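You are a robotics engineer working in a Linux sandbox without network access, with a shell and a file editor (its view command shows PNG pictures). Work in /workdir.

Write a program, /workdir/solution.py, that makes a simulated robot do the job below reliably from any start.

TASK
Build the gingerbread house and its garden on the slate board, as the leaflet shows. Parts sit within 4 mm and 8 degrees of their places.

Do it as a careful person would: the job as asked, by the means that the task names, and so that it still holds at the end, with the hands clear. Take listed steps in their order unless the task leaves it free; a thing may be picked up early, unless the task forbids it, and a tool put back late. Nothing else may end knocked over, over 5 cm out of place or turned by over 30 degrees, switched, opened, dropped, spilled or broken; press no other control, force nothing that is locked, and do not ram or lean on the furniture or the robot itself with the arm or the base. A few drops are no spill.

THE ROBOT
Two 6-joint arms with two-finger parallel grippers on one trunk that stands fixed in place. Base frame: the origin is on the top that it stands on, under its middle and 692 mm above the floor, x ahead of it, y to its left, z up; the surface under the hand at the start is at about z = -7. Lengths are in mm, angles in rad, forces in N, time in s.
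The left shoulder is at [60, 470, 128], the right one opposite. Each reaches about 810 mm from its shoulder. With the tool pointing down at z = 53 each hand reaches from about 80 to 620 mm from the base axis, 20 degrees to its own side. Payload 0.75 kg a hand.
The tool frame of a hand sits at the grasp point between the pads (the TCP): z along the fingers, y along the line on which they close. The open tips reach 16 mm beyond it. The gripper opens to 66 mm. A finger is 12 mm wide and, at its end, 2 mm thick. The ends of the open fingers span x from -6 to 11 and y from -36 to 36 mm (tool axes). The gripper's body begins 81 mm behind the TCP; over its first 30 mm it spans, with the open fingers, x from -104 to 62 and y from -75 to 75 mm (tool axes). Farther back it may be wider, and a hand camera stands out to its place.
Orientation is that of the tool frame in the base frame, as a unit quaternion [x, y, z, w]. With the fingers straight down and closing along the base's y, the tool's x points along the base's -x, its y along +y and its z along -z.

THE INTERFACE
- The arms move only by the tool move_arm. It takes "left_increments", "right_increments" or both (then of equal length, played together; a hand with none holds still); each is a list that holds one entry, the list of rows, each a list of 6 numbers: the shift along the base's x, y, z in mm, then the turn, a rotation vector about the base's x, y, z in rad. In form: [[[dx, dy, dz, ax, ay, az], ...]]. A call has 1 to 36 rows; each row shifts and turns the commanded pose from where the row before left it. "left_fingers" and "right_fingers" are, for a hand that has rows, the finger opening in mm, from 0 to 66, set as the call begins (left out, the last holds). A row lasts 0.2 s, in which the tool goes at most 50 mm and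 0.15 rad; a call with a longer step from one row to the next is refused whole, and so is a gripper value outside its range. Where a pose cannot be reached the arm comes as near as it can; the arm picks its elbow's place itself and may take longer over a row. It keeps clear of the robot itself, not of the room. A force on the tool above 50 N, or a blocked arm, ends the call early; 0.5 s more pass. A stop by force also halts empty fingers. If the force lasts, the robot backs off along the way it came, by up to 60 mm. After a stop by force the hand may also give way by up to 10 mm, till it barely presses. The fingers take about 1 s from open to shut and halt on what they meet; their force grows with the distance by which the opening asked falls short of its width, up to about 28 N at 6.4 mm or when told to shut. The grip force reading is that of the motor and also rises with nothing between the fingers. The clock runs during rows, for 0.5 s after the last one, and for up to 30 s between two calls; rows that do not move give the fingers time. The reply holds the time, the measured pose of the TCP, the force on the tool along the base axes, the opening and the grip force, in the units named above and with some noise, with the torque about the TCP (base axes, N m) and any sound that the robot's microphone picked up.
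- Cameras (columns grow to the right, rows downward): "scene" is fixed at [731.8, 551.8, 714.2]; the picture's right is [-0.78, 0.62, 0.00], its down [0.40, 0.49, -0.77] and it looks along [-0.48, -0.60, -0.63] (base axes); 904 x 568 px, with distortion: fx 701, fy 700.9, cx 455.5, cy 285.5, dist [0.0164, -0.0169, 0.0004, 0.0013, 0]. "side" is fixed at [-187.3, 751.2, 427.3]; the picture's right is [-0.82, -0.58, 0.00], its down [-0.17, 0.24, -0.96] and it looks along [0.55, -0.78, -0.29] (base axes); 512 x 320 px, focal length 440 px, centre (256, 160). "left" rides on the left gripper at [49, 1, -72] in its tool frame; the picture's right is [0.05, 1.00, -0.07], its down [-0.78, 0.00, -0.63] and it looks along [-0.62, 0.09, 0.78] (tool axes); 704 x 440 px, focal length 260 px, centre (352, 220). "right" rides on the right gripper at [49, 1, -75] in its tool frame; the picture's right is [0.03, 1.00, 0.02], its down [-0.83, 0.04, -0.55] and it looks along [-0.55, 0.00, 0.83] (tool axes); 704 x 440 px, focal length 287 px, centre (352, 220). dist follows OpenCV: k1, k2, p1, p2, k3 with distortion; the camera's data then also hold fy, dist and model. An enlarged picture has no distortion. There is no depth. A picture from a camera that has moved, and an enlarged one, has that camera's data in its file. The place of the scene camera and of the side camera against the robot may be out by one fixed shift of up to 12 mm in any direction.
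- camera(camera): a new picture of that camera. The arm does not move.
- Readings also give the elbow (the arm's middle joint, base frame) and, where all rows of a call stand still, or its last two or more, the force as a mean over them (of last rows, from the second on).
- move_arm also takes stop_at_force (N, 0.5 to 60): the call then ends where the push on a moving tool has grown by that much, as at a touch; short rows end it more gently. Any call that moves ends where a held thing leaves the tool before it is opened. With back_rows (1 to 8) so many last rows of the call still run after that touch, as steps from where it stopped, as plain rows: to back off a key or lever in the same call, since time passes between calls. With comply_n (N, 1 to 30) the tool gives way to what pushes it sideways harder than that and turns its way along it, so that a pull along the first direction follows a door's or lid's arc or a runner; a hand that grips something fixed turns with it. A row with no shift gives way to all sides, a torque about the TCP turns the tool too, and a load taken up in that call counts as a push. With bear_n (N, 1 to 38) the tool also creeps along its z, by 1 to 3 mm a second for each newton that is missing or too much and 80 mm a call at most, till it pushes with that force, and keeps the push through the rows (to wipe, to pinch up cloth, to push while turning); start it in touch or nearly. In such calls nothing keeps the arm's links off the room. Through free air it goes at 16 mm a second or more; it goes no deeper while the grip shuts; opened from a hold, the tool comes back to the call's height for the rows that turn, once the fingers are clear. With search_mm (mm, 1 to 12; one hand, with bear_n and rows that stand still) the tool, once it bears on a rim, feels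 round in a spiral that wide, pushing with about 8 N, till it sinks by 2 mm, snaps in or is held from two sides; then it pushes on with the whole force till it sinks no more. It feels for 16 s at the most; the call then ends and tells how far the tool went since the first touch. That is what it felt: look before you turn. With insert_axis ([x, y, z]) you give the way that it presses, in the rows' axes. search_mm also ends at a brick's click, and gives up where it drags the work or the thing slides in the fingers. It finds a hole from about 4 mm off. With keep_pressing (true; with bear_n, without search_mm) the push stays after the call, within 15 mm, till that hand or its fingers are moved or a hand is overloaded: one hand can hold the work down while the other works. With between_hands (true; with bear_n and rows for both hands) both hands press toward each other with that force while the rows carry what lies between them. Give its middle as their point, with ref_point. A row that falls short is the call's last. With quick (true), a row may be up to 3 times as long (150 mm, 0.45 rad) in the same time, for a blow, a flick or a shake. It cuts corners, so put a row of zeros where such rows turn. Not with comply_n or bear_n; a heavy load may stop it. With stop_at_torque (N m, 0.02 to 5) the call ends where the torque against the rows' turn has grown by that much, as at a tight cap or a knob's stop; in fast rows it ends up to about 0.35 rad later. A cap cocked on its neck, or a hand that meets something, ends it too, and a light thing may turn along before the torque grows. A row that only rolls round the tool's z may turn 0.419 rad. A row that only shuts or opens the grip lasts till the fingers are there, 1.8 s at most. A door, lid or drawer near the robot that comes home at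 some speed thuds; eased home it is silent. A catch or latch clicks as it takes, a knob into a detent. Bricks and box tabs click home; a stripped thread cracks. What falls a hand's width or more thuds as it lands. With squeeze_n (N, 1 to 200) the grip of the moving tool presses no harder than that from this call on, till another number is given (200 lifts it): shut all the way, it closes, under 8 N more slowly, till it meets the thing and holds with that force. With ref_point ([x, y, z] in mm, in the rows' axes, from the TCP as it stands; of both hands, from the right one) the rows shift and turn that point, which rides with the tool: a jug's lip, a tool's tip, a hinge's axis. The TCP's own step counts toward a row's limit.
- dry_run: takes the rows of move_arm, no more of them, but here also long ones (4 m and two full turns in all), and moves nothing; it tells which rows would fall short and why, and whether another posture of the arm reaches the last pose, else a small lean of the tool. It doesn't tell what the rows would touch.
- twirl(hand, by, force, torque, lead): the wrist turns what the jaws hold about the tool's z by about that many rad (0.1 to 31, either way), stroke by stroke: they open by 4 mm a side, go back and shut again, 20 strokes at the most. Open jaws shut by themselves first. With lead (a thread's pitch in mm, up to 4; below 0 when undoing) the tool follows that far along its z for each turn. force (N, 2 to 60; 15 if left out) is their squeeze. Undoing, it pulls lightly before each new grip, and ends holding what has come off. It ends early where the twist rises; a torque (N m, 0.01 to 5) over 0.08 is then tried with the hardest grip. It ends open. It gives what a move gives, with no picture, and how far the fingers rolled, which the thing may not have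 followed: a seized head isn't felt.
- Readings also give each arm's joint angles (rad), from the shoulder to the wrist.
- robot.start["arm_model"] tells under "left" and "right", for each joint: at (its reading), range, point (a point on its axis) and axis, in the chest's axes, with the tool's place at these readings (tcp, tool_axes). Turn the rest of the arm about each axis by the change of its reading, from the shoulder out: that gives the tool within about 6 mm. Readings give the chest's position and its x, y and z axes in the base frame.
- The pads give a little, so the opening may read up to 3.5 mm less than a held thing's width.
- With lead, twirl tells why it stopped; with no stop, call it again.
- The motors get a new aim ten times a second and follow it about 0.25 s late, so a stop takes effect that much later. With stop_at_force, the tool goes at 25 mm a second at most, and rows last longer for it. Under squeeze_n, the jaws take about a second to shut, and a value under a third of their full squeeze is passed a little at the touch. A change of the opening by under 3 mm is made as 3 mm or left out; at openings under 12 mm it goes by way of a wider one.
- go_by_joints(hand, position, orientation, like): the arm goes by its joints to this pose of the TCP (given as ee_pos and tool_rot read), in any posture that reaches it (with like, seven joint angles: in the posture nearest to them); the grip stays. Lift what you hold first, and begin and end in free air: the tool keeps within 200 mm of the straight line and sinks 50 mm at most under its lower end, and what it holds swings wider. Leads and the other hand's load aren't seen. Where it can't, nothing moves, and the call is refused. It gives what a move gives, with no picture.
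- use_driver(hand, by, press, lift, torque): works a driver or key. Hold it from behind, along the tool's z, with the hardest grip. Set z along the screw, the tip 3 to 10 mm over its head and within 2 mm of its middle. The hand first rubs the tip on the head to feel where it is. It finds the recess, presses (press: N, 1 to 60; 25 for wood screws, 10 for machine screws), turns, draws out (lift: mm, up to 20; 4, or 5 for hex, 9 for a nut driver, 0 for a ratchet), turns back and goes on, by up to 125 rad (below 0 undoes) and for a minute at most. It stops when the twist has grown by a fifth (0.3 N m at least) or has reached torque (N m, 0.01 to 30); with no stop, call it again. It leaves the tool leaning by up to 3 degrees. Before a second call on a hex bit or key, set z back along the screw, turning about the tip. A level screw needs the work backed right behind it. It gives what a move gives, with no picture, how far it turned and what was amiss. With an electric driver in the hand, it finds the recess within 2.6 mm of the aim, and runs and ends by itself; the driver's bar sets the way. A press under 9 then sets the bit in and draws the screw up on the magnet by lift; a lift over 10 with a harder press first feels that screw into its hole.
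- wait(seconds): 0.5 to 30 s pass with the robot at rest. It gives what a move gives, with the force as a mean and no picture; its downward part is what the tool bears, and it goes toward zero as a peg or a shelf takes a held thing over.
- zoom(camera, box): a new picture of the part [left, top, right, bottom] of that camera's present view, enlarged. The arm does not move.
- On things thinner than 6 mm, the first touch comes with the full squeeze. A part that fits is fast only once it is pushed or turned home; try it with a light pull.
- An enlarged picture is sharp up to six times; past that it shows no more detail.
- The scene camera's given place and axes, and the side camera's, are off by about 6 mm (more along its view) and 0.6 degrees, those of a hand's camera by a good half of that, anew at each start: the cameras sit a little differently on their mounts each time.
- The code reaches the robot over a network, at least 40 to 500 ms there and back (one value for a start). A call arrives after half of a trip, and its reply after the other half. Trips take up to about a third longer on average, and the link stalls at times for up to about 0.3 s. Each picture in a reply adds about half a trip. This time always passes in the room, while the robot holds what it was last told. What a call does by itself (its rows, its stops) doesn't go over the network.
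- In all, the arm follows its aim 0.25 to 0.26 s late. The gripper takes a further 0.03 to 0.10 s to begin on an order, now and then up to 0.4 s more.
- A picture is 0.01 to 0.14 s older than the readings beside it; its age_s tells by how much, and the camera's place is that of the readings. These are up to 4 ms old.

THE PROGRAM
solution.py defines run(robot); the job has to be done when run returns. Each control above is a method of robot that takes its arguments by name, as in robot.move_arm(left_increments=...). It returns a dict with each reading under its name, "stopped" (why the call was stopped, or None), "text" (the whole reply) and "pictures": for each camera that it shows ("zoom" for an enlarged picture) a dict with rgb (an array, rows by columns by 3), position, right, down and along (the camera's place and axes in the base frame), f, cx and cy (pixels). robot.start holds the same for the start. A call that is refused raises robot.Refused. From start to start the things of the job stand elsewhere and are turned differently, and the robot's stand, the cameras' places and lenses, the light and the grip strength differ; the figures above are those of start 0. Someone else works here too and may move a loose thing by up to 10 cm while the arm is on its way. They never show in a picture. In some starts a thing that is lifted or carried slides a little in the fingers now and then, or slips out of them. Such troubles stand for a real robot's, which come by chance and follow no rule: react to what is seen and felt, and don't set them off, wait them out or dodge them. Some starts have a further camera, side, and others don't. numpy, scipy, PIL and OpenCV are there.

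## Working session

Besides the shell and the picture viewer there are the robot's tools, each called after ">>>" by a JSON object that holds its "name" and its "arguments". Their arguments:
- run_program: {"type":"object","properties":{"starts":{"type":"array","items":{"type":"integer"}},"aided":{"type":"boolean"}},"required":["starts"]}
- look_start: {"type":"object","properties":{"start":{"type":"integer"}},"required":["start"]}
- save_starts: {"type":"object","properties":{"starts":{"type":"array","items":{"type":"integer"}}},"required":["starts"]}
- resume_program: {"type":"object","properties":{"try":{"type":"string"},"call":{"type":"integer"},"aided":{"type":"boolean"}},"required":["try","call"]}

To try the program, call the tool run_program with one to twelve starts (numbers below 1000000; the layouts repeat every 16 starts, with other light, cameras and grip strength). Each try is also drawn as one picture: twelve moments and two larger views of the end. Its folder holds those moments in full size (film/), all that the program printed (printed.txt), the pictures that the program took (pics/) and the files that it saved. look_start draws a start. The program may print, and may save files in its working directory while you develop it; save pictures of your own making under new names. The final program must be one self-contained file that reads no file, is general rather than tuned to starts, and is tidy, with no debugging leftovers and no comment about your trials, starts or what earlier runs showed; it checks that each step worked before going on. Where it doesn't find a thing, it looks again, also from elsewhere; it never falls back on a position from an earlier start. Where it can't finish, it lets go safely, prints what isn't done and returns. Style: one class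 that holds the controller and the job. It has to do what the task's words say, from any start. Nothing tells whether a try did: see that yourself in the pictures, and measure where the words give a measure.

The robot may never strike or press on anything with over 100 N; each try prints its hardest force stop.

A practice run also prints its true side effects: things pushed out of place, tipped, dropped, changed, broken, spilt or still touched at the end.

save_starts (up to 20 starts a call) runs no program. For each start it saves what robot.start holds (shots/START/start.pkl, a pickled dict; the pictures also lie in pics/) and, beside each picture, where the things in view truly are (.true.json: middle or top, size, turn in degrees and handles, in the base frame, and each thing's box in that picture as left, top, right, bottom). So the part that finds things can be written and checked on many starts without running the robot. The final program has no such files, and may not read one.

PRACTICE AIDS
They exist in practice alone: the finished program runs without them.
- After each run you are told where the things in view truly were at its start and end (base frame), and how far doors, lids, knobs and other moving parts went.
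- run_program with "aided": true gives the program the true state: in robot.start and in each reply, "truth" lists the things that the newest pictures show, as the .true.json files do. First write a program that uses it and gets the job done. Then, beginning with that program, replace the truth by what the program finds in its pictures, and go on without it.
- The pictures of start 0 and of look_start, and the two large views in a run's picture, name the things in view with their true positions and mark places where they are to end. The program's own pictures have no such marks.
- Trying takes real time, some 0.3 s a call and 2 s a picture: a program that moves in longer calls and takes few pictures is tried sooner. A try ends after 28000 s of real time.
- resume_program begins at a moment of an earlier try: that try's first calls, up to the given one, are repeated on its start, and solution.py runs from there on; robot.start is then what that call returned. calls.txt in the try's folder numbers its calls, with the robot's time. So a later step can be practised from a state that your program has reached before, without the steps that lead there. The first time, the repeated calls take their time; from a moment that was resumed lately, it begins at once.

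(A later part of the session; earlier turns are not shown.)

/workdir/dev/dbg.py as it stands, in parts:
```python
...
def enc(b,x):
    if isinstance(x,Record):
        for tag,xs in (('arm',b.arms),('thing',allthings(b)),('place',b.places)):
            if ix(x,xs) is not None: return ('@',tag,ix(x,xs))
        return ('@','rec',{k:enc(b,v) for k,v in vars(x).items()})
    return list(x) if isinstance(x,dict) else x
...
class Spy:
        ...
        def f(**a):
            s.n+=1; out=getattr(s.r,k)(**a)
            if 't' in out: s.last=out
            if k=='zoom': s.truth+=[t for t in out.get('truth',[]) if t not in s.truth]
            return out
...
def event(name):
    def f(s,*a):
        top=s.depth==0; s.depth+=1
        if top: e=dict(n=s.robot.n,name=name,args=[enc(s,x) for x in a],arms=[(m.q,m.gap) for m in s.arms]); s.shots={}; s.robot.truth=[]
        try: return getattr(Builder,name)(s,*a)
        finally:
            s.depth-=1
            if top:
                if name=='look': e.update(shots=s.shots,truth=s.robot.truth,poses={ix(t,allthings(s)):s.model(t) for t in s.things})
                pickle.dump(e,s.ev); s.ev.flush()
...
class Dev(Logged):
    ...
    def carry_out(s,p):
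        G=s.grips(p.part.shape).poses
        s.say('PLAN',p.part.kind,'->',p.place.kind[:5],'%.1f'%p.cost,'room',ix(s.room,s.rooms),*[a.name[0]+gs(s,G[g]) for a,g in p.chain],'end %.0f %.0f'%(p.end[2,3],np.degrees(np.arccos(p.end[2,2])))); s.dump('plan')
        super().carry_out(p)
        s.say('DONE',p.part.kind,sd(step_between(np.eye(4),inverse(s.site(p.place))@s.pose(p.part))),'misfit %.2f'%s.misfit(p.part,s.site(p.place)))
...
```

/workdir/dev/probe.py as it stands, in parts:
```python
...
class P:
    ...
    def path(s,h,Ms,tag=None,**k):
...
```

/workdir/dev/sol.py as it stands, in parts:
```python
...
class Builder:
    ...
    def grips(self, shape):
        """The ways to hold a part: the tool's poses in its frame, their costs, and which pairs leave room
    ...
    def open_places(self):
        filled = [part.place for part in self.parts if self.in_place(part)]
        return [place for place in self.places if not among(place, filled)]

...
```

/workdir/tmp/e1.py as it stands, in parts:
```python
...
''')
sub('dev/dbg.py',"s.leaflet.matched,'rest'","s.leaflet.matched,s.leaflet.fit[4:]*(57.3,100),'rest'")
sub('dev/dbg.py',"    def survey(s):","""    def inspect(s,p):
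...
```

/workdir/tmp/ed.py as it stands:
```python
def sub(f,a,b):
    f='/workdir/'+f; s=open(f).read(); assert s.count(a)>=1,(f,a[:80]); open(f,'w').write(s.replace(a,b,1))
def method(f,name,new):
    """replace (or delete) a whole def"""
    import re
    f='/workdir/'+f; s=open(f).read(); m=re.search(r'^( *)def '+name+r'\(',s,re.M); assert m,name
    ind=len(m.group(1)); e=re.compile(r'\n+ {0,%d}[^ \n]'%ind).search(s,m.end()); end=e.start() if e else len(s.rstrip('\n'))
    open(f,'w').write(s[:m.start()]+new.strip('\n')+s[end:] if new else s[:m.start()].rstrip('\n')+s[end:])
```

>>> {"name": "run_program", "arguments": {"starts": [128,130,131,133,134,135,137,138], "aided": true}}

```text
start 128: the program ran to its end; ended at 31 s after 28 calls; force stops 0; side effects: none; picture: runs/018_start128/film.png
truly, at the start (base frame, mm): slate board middle [302.0, -55.0, 2.0], turned -90.0 degrees; gingerbread side wall middle [154.0, 290.0, 45.0], turned 91.0 degrees; gingerbread side wall middle [278.0, 291.0, 45.0], turned -89.0 degrees; gingerbread gable middle [237.0, 291.0, 71.0], turned 91.0 degrees; gingerbread gable middle [361.0, 292.0, 71.0], turned 91.0 degrees; gingerbread lower tree half middle [415.0, -312.0, 47.0], turned 96.0 degrees; gingerbread lower tree half middle [454.0, -309.0, 47.0], turned -84.0 degrees; gingerbread upper tree half middle [339.0, -320.0, 47.0], turned 96.0 degrees; gingerbread upper tree half middle [377.0, -316.0, 47.0], turned -84.0 degrees; gingerbread fence middle [223.0, -331.0, 26.0], turned 96.0 degrees; gingerbread fence middle [262.0, -327.0, 26.0], turned 96.0 degrees; gingerbread toadstool middle [300.0, -324.0, 29.0], turned 96.0 degrees; gingerbread roof panel middle [195.0, 290.0, 49.0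], turned 91.0 degrees; gingerbread roof panel middle [319.0, 292.0, 49.0], turned -89.0 degrees; candy stick middle [176.0, -188.0, 8.0], turned -159.0 degrees; coconut milk tin middle [478.0, 174.0, 43.0], turned -137.0 degrees
truly, at the end (base frame, mm): slate board middle [302.0, -55.0, 2.0], turned -90.0 degrees; gingerbread side wall middle [154.0, 290.0, 45.0], turned 91.0 degrees; gingerbread side wall middle [278.0, 291.0, 45.0], turned -89.0 degrees; gingerbread gable middle [237.0, 291.0, 71.0], turned 91.0 degrees; gingerbread gable middle [361.0, 292.0, 71.0], turned 91.0 degrees; gingerbread lower tree half middle [415.0, -312.0, 47.0], turned 96.0 degrees; gingerbread lower tree half middle [454.0, -309.0, 47.0], turned -84.0 degrees; gingerbread upper tree half middle [339.0, -320.0, 47.0], turned 96.0 degrees; gingerbread upper tree half middle [377.0, -316.0, 47.0], turned -84.0 degrees; gingerbread fence middle [223.0, -331.0, 26.0], turned 96.0 degrees; gingerbread fence middle [262.0, -327.0, 26.0], turned 96.0 degrees; gingerbread toadstool middle [300.0, -324.0, 29.0], turned 96.0 degrees; gingerbread roof panel middle [195.0, 290.0, 49.0], turned 91.0 degrees; gingerbread roof panel middle [319.0, 292.0, 49.0], turned -89.0 degrees; candy stick middle [176.0, -188.0, 8.0], turned -159.0 degrees; narrow biscuit rack middle [339.0, -320.0, 6.0], turned -84.0 degrees
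TypeError("event.<locals>.f() got an unexpected keyword argument 'on'")
real 42 cpu 7 open 14

start 130: the program ran to its end; ended at 30 s after 28 calls; force stops 0; side effects: none; picture: runs/018_start130/film.png
truly, at the start (base frame, mm): slate board middle [335.0, -97.0, 2.0], turned 159.0 degrees; gingerbread side wall middle [262.0, -391.0, 46.0], turned 92.0 degrees; gingerbread side wall middle [304.0, -389.0, 46.0], turned 91.0 degrees; gingerbread gable middle [346.0, -388.0, 73.0], turned 92.0 degrees; gingerbread gable middle [430.0, -385.0, 73.0], turned 92.0 degrees; gingerbread lower tree half middle [423.0, 180.0, 48.0], turned 103.0 degrees; gingerbread lower tree half middle [538.0, 205.0, 48.0], turned -77.0 degrees; gingerbread upper tree half middle [461.0, 188.0, 48.0], turned 103.0 degrees; gingerbread upper tree half middle [500.0, 197.0, 48.0], turned -77.0 degrees; gingerbread fence middle [308.0, 154.0, 26.0], turned 103.0 degrees; gingerbread fence middle [346.0, 163.0, 26.0], turned 103.0 degrees; gingerbread toadstool middle [385.0, 171.0, 30.0], turned 103.0 degrees; gingerbread roof panel middle [472.0, -384.0, 50.0], turned 92.0 degrees; gingerbread roof panel middle [388.0, -387.0, 50.0], turned 92.0 degrees; candy stick middle [64.0, -285.0, -1.0], turned 176.0 degrees; narrow biscuit rack middle [423.0, 180.0, 7.0], turned -77.0 degrees
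truly, at the end (base frame, mm): slate board middle [335.0, -97.0, 2.0], turned 159.0 degrees; gingerbread side wall middle [262.0, -391.0, 46.0], turned 92.0 degrees; gingerbread side wall middle [304.0, -389.0, 46.0], turned 91.0 degrees; gingerbread gable middle [346.0, -388.0, 73.0], turned 92.0 degrees; gingerbread gable middle [430.0, -385.0, 73.0], turned 92.0 degrees; gingerbread lower tree half middle [423.0, 180.0, 48.0], turned 103.0 degrees; gingerbread lower tree half middle [538.0, 205.0, 48.0], turned -77.0 degrees; gingerbread upper tree half middle [461.0, 188.0, 48.0], turned 103.0 degrees; gingerbread upper tree half middle [500.0, 197.0, 48.0], turned -77.0 degrees; gingerbread fence middle [308.0, 154.0, 26.0], turned 103.0 degrees; gingerbread fence middle [346.0, 163.0, 26.0], turned 103.0 degrees; gingerbread toadstool middle [385.0, 171.0, 30.0], turned 103.0 degrees; gingerbread roof panel middle [472.0, -384.0, 50.0], turned 92.0 degrees; gingerbread roof panel middle [388.0, -387.0, 50.0], turned 92.0 degrees; candy stick middle [64.0, -285.0, -1.0], turned 176.0 degrees; wide biscuit rack middle [367.0, -387.0, 7.0], turned -88.0 degrees
TypeError("event.<locals>.f() got an unexpected keyword argument 'on'")
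real 39 cpu 7 open 14

start 131: the program ran to its end; ended at 26 s after 28 calls; force stops 0; side effects: none; picture: runs/018_start131/film.png
truly, at the start (base frame, mm): slate board middle [233.0, -8.0, 9.0], turned 91.0 degrees; gingerbread side wall middle [158.0, 234.0, 53.0], turned 117.0 degrees; gingerbread side wall middle [196.0, 253.0, 53.0], turned 117.0 degrees; gingerbread gable middle [308.0, 311.0, 80.0], turned 117.0 degrees; gingerbread gable middle [345.0, 331.0, 80.0], turned 117.0 degrees; gingerbread lower tree half middle [333.0, -259.0, 55.0], turned 96.0 degrees; gingerbread lower tree half middle [450.0, -246.0, 55.0], turned 96.0 degrees; gingerbread upper tree half middle [411.0, -250.0, 55.0], turned 96.0 degrees; gingerbread upper tree half middle [372.0, -255.0, 55.0], turned 96.0 degrees; gingerbread fence middle [216.0, -272.0, 33.0], turned 96.0 degrees; gingerbread fence middle [255.0, -268.0, 33.0], turned 96.0 degrees; gingerbread toadstool middle [294.0, -263.0, 36.0], turned 96.0 degrees; gingerbread roof panel middle [233.0, 272.0, 57.0], turned 117.0 degrees; gingerbread roof panel middle [271.0, 292.0, 57.0], turned 117.0 degrees; candy stick middle [278.0, -420.0, 6.0], turned 8.0 degrees; gherkins jar middle [482.0, 69.0, 66.0], turned -136.0 degrees
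truly, at the end (base frame, mm): slate board middle [233.0, -8.0, 9.0], turned 91.0 degrees; gingerbread side wall middle [158.0, 234.0, 53.0], turned 117.0 degrees; gingerbread side wall middle [196.0, 253.0, 53.0], turned 117.0 degrees; gingerbread gable middle [308.0, 311.0, 80.0], turned 117.0 degrees; gingerbread gable middle [345.0, 331.0, 80.0], turned 117.0 degrees; gingerbread lower tree half middle [333.0, -259.0, 55.0], turned 96.0 degrees; gingerbread lower tree half middle [450.0, -246.0, 55.0], turned 96.0 degrees; gingerbread upper tree half middle [411.0, -250.0, 55.0], turned 96.0 degrees; gingerbread upper tree half middle [372.0, -255.0, 55.0], turned 96.0 degrees; gingerbread fence middle [216.0, -272.0, 33.0], turned 96.0 degrees; gingerbread fence middle [255.0, -268.0, 33.0], turned 96.0 degrees; gingerbread toadstool middle [294.0, -263.0, 36.0], turned 96.0 degrees; gingerbread roof panel middle [233.0, 272.0, 57.0], turned 117.0 degrees; gingerbread roof panel middle [271.0, 292.0, 57.0], turned 117.0 degrees; candy stick middle [278.0, -420.0, 6.0], turned 8.0 degrees; stick rest middle [296.0, -346.0, 13.0], turned -81.0 degrees
TypeError("event.<locals>.f() got an unexpected keyword argument 'on'")
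real 38 cpu 6 open 14

start 133: the program ran to its end; ended at 25 s after 28 calls; force stops 0; side effects: none; picture: runs/018_start133/film.png
truly, at the start (base frame, mm): slate board middle [301.0, -78.0, 4.0], turned -73.0 degrees; gingerbread side wall middle [129.0, 252.0, 48.0], turned 80.0 degrees; gingerbread side wall middle [170.0, 245.0, 48.0], turned 80.0 degrees; gingerbread gable middle [294.0, 223.0, 74.0], turned 80.0 degrees; gingerbread gable middle [335.0, 216.0, 74.0], turned 80.0 degrees; gingerbread lower tree half middle [350.0, -330.0, 50.0], turned 95.0 degrees; gingerbread lower tree half middle [466.0, -319.0, 50.0], turned -85.0 degrees; gingerbread upper tree half middle [428.0, -323.0, 50.0], turned 95.0 degrees; gingerbread upper tree half middle [389.0, -326.0, 50.0], turned -85.0 degrees; gingerbread fence middle [234.0, -340.0, 28.0], turned 95.0 degrees; gingerbread fence middle [273.0, -337.0, 28.0], turned 95.0 degrees; gingerbread toadstool middle [311.0, -316.0, 32.0], turned 95.0 degrees; gingerbread roof panel middle [211.0, 238.0, 52.0], turned 80.0 degrees; gingerbread roof panel middle [252.0, 231.0, 52.0], turned 80.0 degrees; candy stick middle [127.0, -272.0, 1.0], turned -8.0 degrees; rooibos box middle [539.0, -30.0, 50.0], turned 121.0 degrees
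truly, at the end (base frame, mm): slate board middle [301.0, -78.0, 4.0], turned -73.0 degrees; gingerbread side wall middle [129.0, 252.0, 48.0], turned 80.0 degrees; gingerbread side wall middle [170.0, 245.0, 48.0], turned 80.0 degrees; gingerbread gable middle [294.0, 223.0, 74.0], turned 80.0 degrees; gingerbread gable middle [335.0, 216.0, 74.0], turned 80.0 degrees; gingerbread lower tree half middle [350.0, -330.0, 50.0], turned 95.0 degrees; gingerbread lower tree half middle [466.0, -319.0, 50.0], turned -85.0 degrees; gingerbread upper tree half middle [428.0, -323.0, 50.0], turned 95.0 degrees; gingerbread upper tree half middle [389.0, -326.0, 50.0], turned -85.0 degrees; gingerbread fence middle [234.0, -340.0, 28.0], turned 95.0 degrees; gingerbread fence middle [273.0, -337.0, 28.0], turned 95.0 degrees; gingerbread toadstool middle [311.0, -316.0, 32.0], turned 95.0 degrees; gingerbread roof panel middle [211.0, 238.0, 52.0], turned 80.0 degrees; gingerbread roof panel middle [252.0, 231.0, 52.0], turned 80.0 degrees; candy stick middle [127.0, -272.0, 1.0], turned -8.0 degrees; hob cream bottle middle [381.0, -458.0, 110.0], turned 82.0 degrees
TypeError("event.<locals>.f() got an unexpected keyword argument 'on'")
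real 39 cpu 6 open 14

start 134: the program ran to its end; ended at 34 s after 28 calls; force stops 0; side effects: none; picture: runs/018_start134/film.png
truly, at the start (base frame, mm): slate board middle [233.0, 16.0, -1.0], turned -87.0 degrees; gingerbread side wall middle [230.0, 277.0, 41.0], turned -82.0 degrees; gingerbread side wall middle [270.0, 283.0, 41.0], turned 98.0 degrees; gingerbread gable middle [310.0, 288.0, 67.0], turned 98.0 degrees; gingerbread gable middle [150.0, 266.0, 67.0], turned -82.0 degrees; gingerbread lower tree half middle [309.0, -231.0, 43.0], turned 99.0 degrees; gingerbread lower tree half middle [346.0, -225.0, 43.0], turned 99.0 degrees; gingerbread upper tree half middle [383.0, -218.0, 43.0], turned 99.0 degrees; gingerbread upper tree half middle [420.0, -212.0, 43.0], turned 99.0 degrees; gingerbread fence middle [198.0, -249.0, 22.0], turned 99.0 degrees; gingerbread fence middle [235.0, -243.0, 22.0], turned 99.0 degrees; gingerbread toadstool middle [272.0, -237.0, 25.0], turned 99.0 degrees; gingerbread roof panel middle [351.0, 294.0, 45.0], turned 98.0 degrees; gingerbread roof panel middle [190.0, 272.0, 45.0], turned 98.0 degrees; candy stick middle [306.0, -312.0, -4.0], turned -180.0 degrees; narrow biscuit rack middle [309.0, -231.0, 3.0], turned -81.0 degrees
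truly, at the end (base frame, mm): slate board middle [233.0, 16.0, -1.0], turned -87.0 degrees; gingerbread side wall middle [230.0, 277.0, 41.0], turned -82.0 degrees; gingerbread side wall middle [270.0, 283.0, 41.0], turned 98.0 degrees; gingerbread gable middle [310.0, 288.0, 67.0], turned 98.0 degrees; gingerbread gable middle [150.0, 266.0, 67.0], turned -82.0 degrees; gingerbread lower tree half middle [309.0, -231.0, 43.0], turned 99.0 degrees; gingerbread lower tree half middle [346.0, -225.0, 43.0], turned 99.0 degrees; gingerbread upper tree half middle [383.0, -218.0, 43.0], turned 99.0 degrees; gingerbread upper tree half middle [420.0, -212.0, 43.0], turned 99.0 degrees; gingerbread fence middle [198.0, -249.0, 22.0], turned 99.0 degrees; gingerbread fence middle [235.0, -243.0, 22.0], turned 99.0 degrees; gingerbread toadstool middle [272.0, -237.0, 25.0], turned 99.0 degrees; gingerbread roof panel middle [351.0, 294.0, 45.0], turned 98.0 degrees; gingerbread roof panel middle [190.0, 272.0, 45.0], turned 98.0 degrees; candy stick middle [306.0, -312.0, -4.0], turned -180.0 degrees; stick rest middle [324.0, -367.0, 3.0], turned 47.0 degrees
TypeError("event.<locals>.f() got an unexpected keyword argument 'on'")
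real 41 cpu 6 open 14

start 135: the program ran to its end; ended at 31 s after 28 calls; force stops 0; side effects: none; picture: runs/018_start135/film.png
truly, at the start (base frame, mm): slate board middle [298.0, -59.0, 5.0], turned 175.0 degrees; gingerbread side wall middle [273.0, 297.0, 48.0], turned 73.0 degrees; gingerbread side wall middle [390.0, 260.0, 48.0], turned 73.0 degrees; gingerbread gable middle [429.0, 248.0, 74.0], turned 73.0 degrees; gingerbread gable middle [468.0, 236.0, 74.0], turned 73.0 degrees; gingerbread lower tree half middle [450.0, -314.0, 50.0], turned 72.0 degrees; gingerbread lower tree half middle [413.0, -303.0, 50.0], turned 72.0 degrees; gingerbread upper tree half middle [377.0, -291.0, 50.0], turned 72.0 degrees; gingerbread upper tree half middle [486.0, -326.0, 50.0], turned 72.0 degrees; gingerbread fence middle [268.0, -257.0, 29.0], turned 72.0 degrees; gingerbread fence middle [304.0, -268.0, 29.0], turned 72.0 degrees; gingerbread toadstool middle [341.0, -280.0, 32.0], turned 72.0 degrees; gingerbread roof panel middle [351.0, 272.0, 52.0], turned 73.0 degrees; gingerbread roof panel middle [312.0, 285.0, 52.0], turned 73.0 degrees; candy stick middle [143.0, -289.0, 2.0], turned 31.0 degrees; wide biscuit rack middle [370.0, 266.0, 10.0], turned -107.0 degrees
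truly, at the end (base frame, mm): slate board middle [298.0, -59.0, 5.0], turned 175.0 degrees; gingerbread side wall middle [273.0, 297.0, 48.0], turned 73.0 degrees; gingerbread side wall middle [390.0, 260.0, 48.0], turned 73.0 degrees; gingerbread gable middle [429.0, 248.0, 74.0], turned 73.0 degrees; gingerbread gable middle [468.0, 236.0, 74.0], turned 73.0 degrees; gingerbread lower tree half middle [450.0, -314.0, 50.0], turned 72.0 degrees; gingerbread lower tree half middle [413.0, -303.0, 50.0], turned 72.0 degrees; gingerbread upper tree half middle [377.0, -291.0, 50.0], turned 72.0 degrees; gingerbread upper tree half middle [486.0, -326.0, 50.0], turned 72.0 degrees; gingerbread fence middle [268.0, -257.0, 29.0], turned 72.0 degrees; gingerbread fence middle [304.0, -268.0, 29.0], turned 72.0 degrees; gingerbread toadstool middle [341.0, -280.0, 32.0], turned 72.0 degrees; gingerbread roof panel middle [351.0, 272.0, 52.0], turned 73.0 degrees; gingerbread roof panel middle [312.0, 285.0, 52.0], turned 73.0 degrees; candy stick middle [143.0, -289.0, 2.0], turned 31.0 degrees; pepper mill middle [347.0, 458.0, 89.0], turned -110.0 degrees
TypeError("event.<locals>.f() got an unexpected keyword argument 'on'")
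real 43 cpu 7 open 14

start 137: the program ran to its end; ended at 26 s after 28 calls; force stops 0; side effects: none; picture: runs/018_start137/film.png
truly, at the start (base frame, mm): slate board middle [256.0, -51.0, 1.0], turned 162.0 degrees; gingerbread side wall middle [319.0, 283.0, 46.0], turned -87.0 degrees; gingerbread side wall middle [276.0, 281.0, 46.0], turned -87.0 degrees; gingerbread gable middle [362.0, 285.0, 73.0], turned 93.0 degrees; gingerbread gable middle [406.0, 287.0, 73.0], turned 93.0 degrees; gingerbread lower tree half middle [590.0, -303.0, 48.0], turned -84.0 degrees; gingerbread lower tree half middle [550.0, -308.0, 48.0], turned -84.0 degrees; gingerbread upper tree half middle [470.0, -316.0, 48.0], turned 96.0 degrees; gingerbread upper tree half middle [510.0, -312.0, 48.0], turned 96.0 degrees; gingerbread fence middle [349.0, -330.0, 26.0], turned 96.0 degrees; gingerbread fence middle [389.0, -325.0, 26.0], turned 96.0 degrees; gingerbread toadstool middle [429.0, -321.0, 29.0], turned 96.0 degrees; gingerbread roof panel middle [189.0, 278.0, 50.0], turned 93.0 degrees; gingerbread roof panel middle [232.0, 279.0, 50.0], turned 93.0 degrees; candy stick middle [296.0, -387.0, -3.0], turned 87.0 degrees; wide biscuit rack middle [297.0, 282.0, 5.0], turned -87.0 degrees
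truly, at the end (base frame, mm): slate board middle [256.0, -51.0, 1.0], turned 162.0 degrees; gingerbread side wall middle [319.0, 283.0, 46.0], turned -87.0 degrees; gingerbread side wall middle [276.0, 281.0, 46.0], turned -87.0 degrees; gingerbread gable middle [362.0, 285.0, 73.0], turned 93.0 degrees; gingerbread gable middle [406.0, 287.0, 73.0], turned 93.0 degrees; gingerbread lower tree half middle [590.0, -303.0, 48.0], turned -84.0 degrees; gingerbread lower tree half middle [550.0, -308.0, 48.0], turned -84.0 degrees; gingerbread upper tree half middle [470.0, -316.0, 48.0], turned 96.0 degrees; gingerbread upper tree half middle [510.0, -312.0, 48.0], turned 96.0 degrees; gingerbread fence middle [349.0, -330.0, 26.0], turned 96.0 degrees; gingerbread fence middle [389.0, -325.0, 26.0], turned 96.0 degrees; gingerbread toadstool middle [429.0, -321.0, 29.0], turned 96.0 degrees; gingerbread roof panel middle [189.0, 278.0, 50.0], turned 93.0 degrees; gingerbread roof panel middle [232.0, 279.0, 50.0], turned 93.0 degrees; candy stick middle [296.0, -387.0, -3.0], turned 87.0 degrees; wide biscuit rack middle [297.0, 282.0, 5.0], turned -87.0 degrees
TypeError("event.<locals>.f() got an unexpected keyword argument 'on'")
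real 39 cpu 6 open 14

start 138: the program ran to its end; ended at 35 s after 28 calls; force stops 0; side effects: none; picture: runs/018_start138/film.png
truly, at the start (base frame, mm): slate board middle [335.0, -4.0, 0.0], turned -174.0 degrees; gingerbread side wall middle [311.0, -316.0, 47.0], turned 108.0 degrees; gingerbread side wall middle [353.0, -302.0, 47.0], turned -72.0 degrees; gingerbread gable middle [481.0, -262.0, 75.0], turned 108.0 degrees; gingerbread gable middle [523.0, -248.0, 75.0], turned 108.0 degrees; gingerbread lower tree half middle [269.0, 314.0, 49.0], turned 94.0 degrees; gingerbread lower tree half middle [310.0, 317.0, 49.0], turned 94.0 degrees; gingerbread upper tree half middle [352.0, 319.0, 49.0], turned 94.0 degrees; gingerbread upper tree half middle [393.0, 322.0, 49.0], turned 94.0 degrees; gingerbread fence middle [144.0, 306.0, 26.0], turned 94.0 degrees; gingerbread fence middle [186.0, 308.0, 26.0], turned 94.0 degrees; gingerbread toadstool middle [227.0, 311.0, 29.0], turned -84.0 degrees; gingerbread roof panel middle [396.0, -289.0, 51.0], turned 108.0 degrees; gingerbread roof panel middle [438.0, -275.0, 51.0], turned -72.0 degrees; candy stick middle [280.0, -454.0, -3.0], turned 17.0 degrees; narrow biscuit rack middle [269.0, 314.0, 5.0], turned -86.0 degrees
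truly, at the end (base frame, mm): slate board middle [335.0, -4.0, 0.0], turned -174.0 degrees; gingerbread side wall middle [311.0, -316.0, 47.0], turned 108.0 degrees; gingerbread side wall middle [353.0, -302.0, 47.0], turned -72.0 degrees; gingerbread gable middle [481.0, -262.0, 75.0], turned 108.0 degrees; gingerbread gable middle [523.0, -248.0, 75.0], turned 108.0 degrees; gingerbread lower tree half middle [269.0, 314.0, 49.0], turned 94.0 degrees; gingerbread lower tree half middle [310.0, 317.0, 49.0], turned 94.0 degrees; gingerbread upper tree half middle [352.0, 319.0, 49.0], turned 94.0 degrees; gingerbread upper tree half middle [393.0, 322.0, 49.0], turned 94.0 degrees; gingerbread fence middle [144.0, 306.0, 26.0], turned 94.0 degrees; gingerbread fence middle [186.0, 308.0, 26.0], turned 94.0 degrees; gingerbread toadstool middle [227.0, 311.0, 29.0], turned -84.0 degrees; gingerbread roof panel middle [396.0, -289.0, 51.0], turned 108.0 degrees; gingerbread roof panel middle [438.0, -275.0, 51.0], turned -72.0 degrees; candy stick middle [280.0, -454.0, -3.0], turned 17.0 degrees; narrow biscuit rack middle [269.0, 314.0, 5.0], turned -86.0 degrees
TypeError("event.<locals>.f() got an unexpected keyword argument 'on'")
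real 45 cpu 7 open 14
```

```bash
cd /workdir && rm -rf runs/018_* && PYTHONPATH=tmp python3 - <<'E'
from ed import *
sub('dev/dbg.py','''    def f(s,*a):
        top=''','''    def f(s,*a,**k):
        top=''')
sub('dev/dbg.py','args=[enc(s,x) for x in a],','args=[enc(s,x) for x in a],kw={j:enc(s,x) for j,x in k.items()},')
sub('dev/dbg.py','getattr(Builder,name)(s,*a)','getattr(Builder,name)(s,*a,**k)')
sub('dev/dbg.py','''        G=s.grips(p.part.shape).poses
''','''        G=s.grips(p.part.shape).poses
        if os.path.exists('/workdir/dev/SMOKE') and len(s.open_places())<14: raise KeyError('smoke ok')
''')
E
touch dev/SMOKE
```

```text
(no output)
```

>>> {"name": "run_program", "arguments": {"starts": [131], "aided": true}}

```text
start 131: the program ran to its end; ended at 32 s after 30 calls; force stops 0; side effects: none; picture: runs/019_start131/film.png
truly, at the start (base frame, mm): slate board middle [233.0, -8.0, 9.0], turned 91.0 degrees; gingerbread side wall middle [158.0, 234.0, 53.0], turned 117.0 degrees; gingerbread side wall middle [196.0, 253.0, 53.0], turned 117.0 degrees; gingerbread gable middle [308.0, 311.0, 80.0], turned 117.0 degrees; gingerbread gable middle [345.0, 331.0, 80.0], turned 117.0 degrees; gingerbread lower tree half middle [333.0, -259.0, 55.0], turned 96.0 degrees; gingerbread lower tree half middle [450.0, -246.0, 55.0], turned 96.0 degrees; gingerbread upper tree half middle [411.0, -250.0, 55.0], turned 96.0 degrees; gingerbread upper tree half middle [372.0, -255.0, 55.0], turned 96.0 degrees; gingerbread fence middle [216.0, -272.0, 33.0], turned 96.0 degrees; gingerbread fence middle [255.0, -268.0, 33.0], turned 96.0 degrees; gingerbread toadstool middle [294.0, -263.0, 36.0], turned 96.0 degrees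; gingerbread roof panel middle [233.0, 272.0, 57.0], turned 117.0 degrees; gingerbread roof panel middle [271.0, 292.0, 57.0], turned 117.0 degrees; candy stick middle [278.0, -420.0, 6.0], turned 8.0 degrees; gherkins jar middle [482.0, 69.0, 66.0], turned -136.0 degrees
truly, at the end (base frame, mm): slate board middle [233.0, -8.0, 9.0], turned 91.0 degrees; gingerbread side wall middle [158.0, 234.0, 53.0], turned 117.0 degrees; gingerbread side wall middle [196.0, 253.0, 53.0], turned 117.0 degrees; gingerbread gable middle [308.0, 311.0, 80.0], turned 117.0 degrees; gingerbread gable middle [345.0, 331.0, 80.0], turned 117.0 degrees; gingerbread lower tree half middle [333.0, -259.0, 55.0], turned 96.0 degrees; gingerbread lower tree half middle [450.0, -246.0, 55.0], turned 96.0 degrees; gingerbread upper tree half middle [411.0, -250.0, 55.0], turned 96.0 degrees; gingerbread upper tree half middle [372.0, -255.0, 55.0], turned 96.0 degrees; gingerbread fence middle [216.0, -272.0, 33.0], turned 96.0 degrees; gingerbread fence middle [255.0, -268.0, 33.0], turned 96.0 degrees; gingerbread toadstool middle [294.0, -263.0, 36.0], turned 96.0 degrees; gingerbread roof panel middle [233.0, 272.0, 57.0], turned 117.0 degrees; gingerbread roof panel middle [271.0, 292.0, 57.0], turned 117.0 degrees; candy stick middle [278.0, -420.0, 6.0], turned 8.0 degrees; stick rest middle [296.0, -346.0, 13.0], turned -81.0 degrees
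TypeError("can't multiply sequence by non-int of type 'numpy.bool'")
real 33 cpu 8 open 14
```

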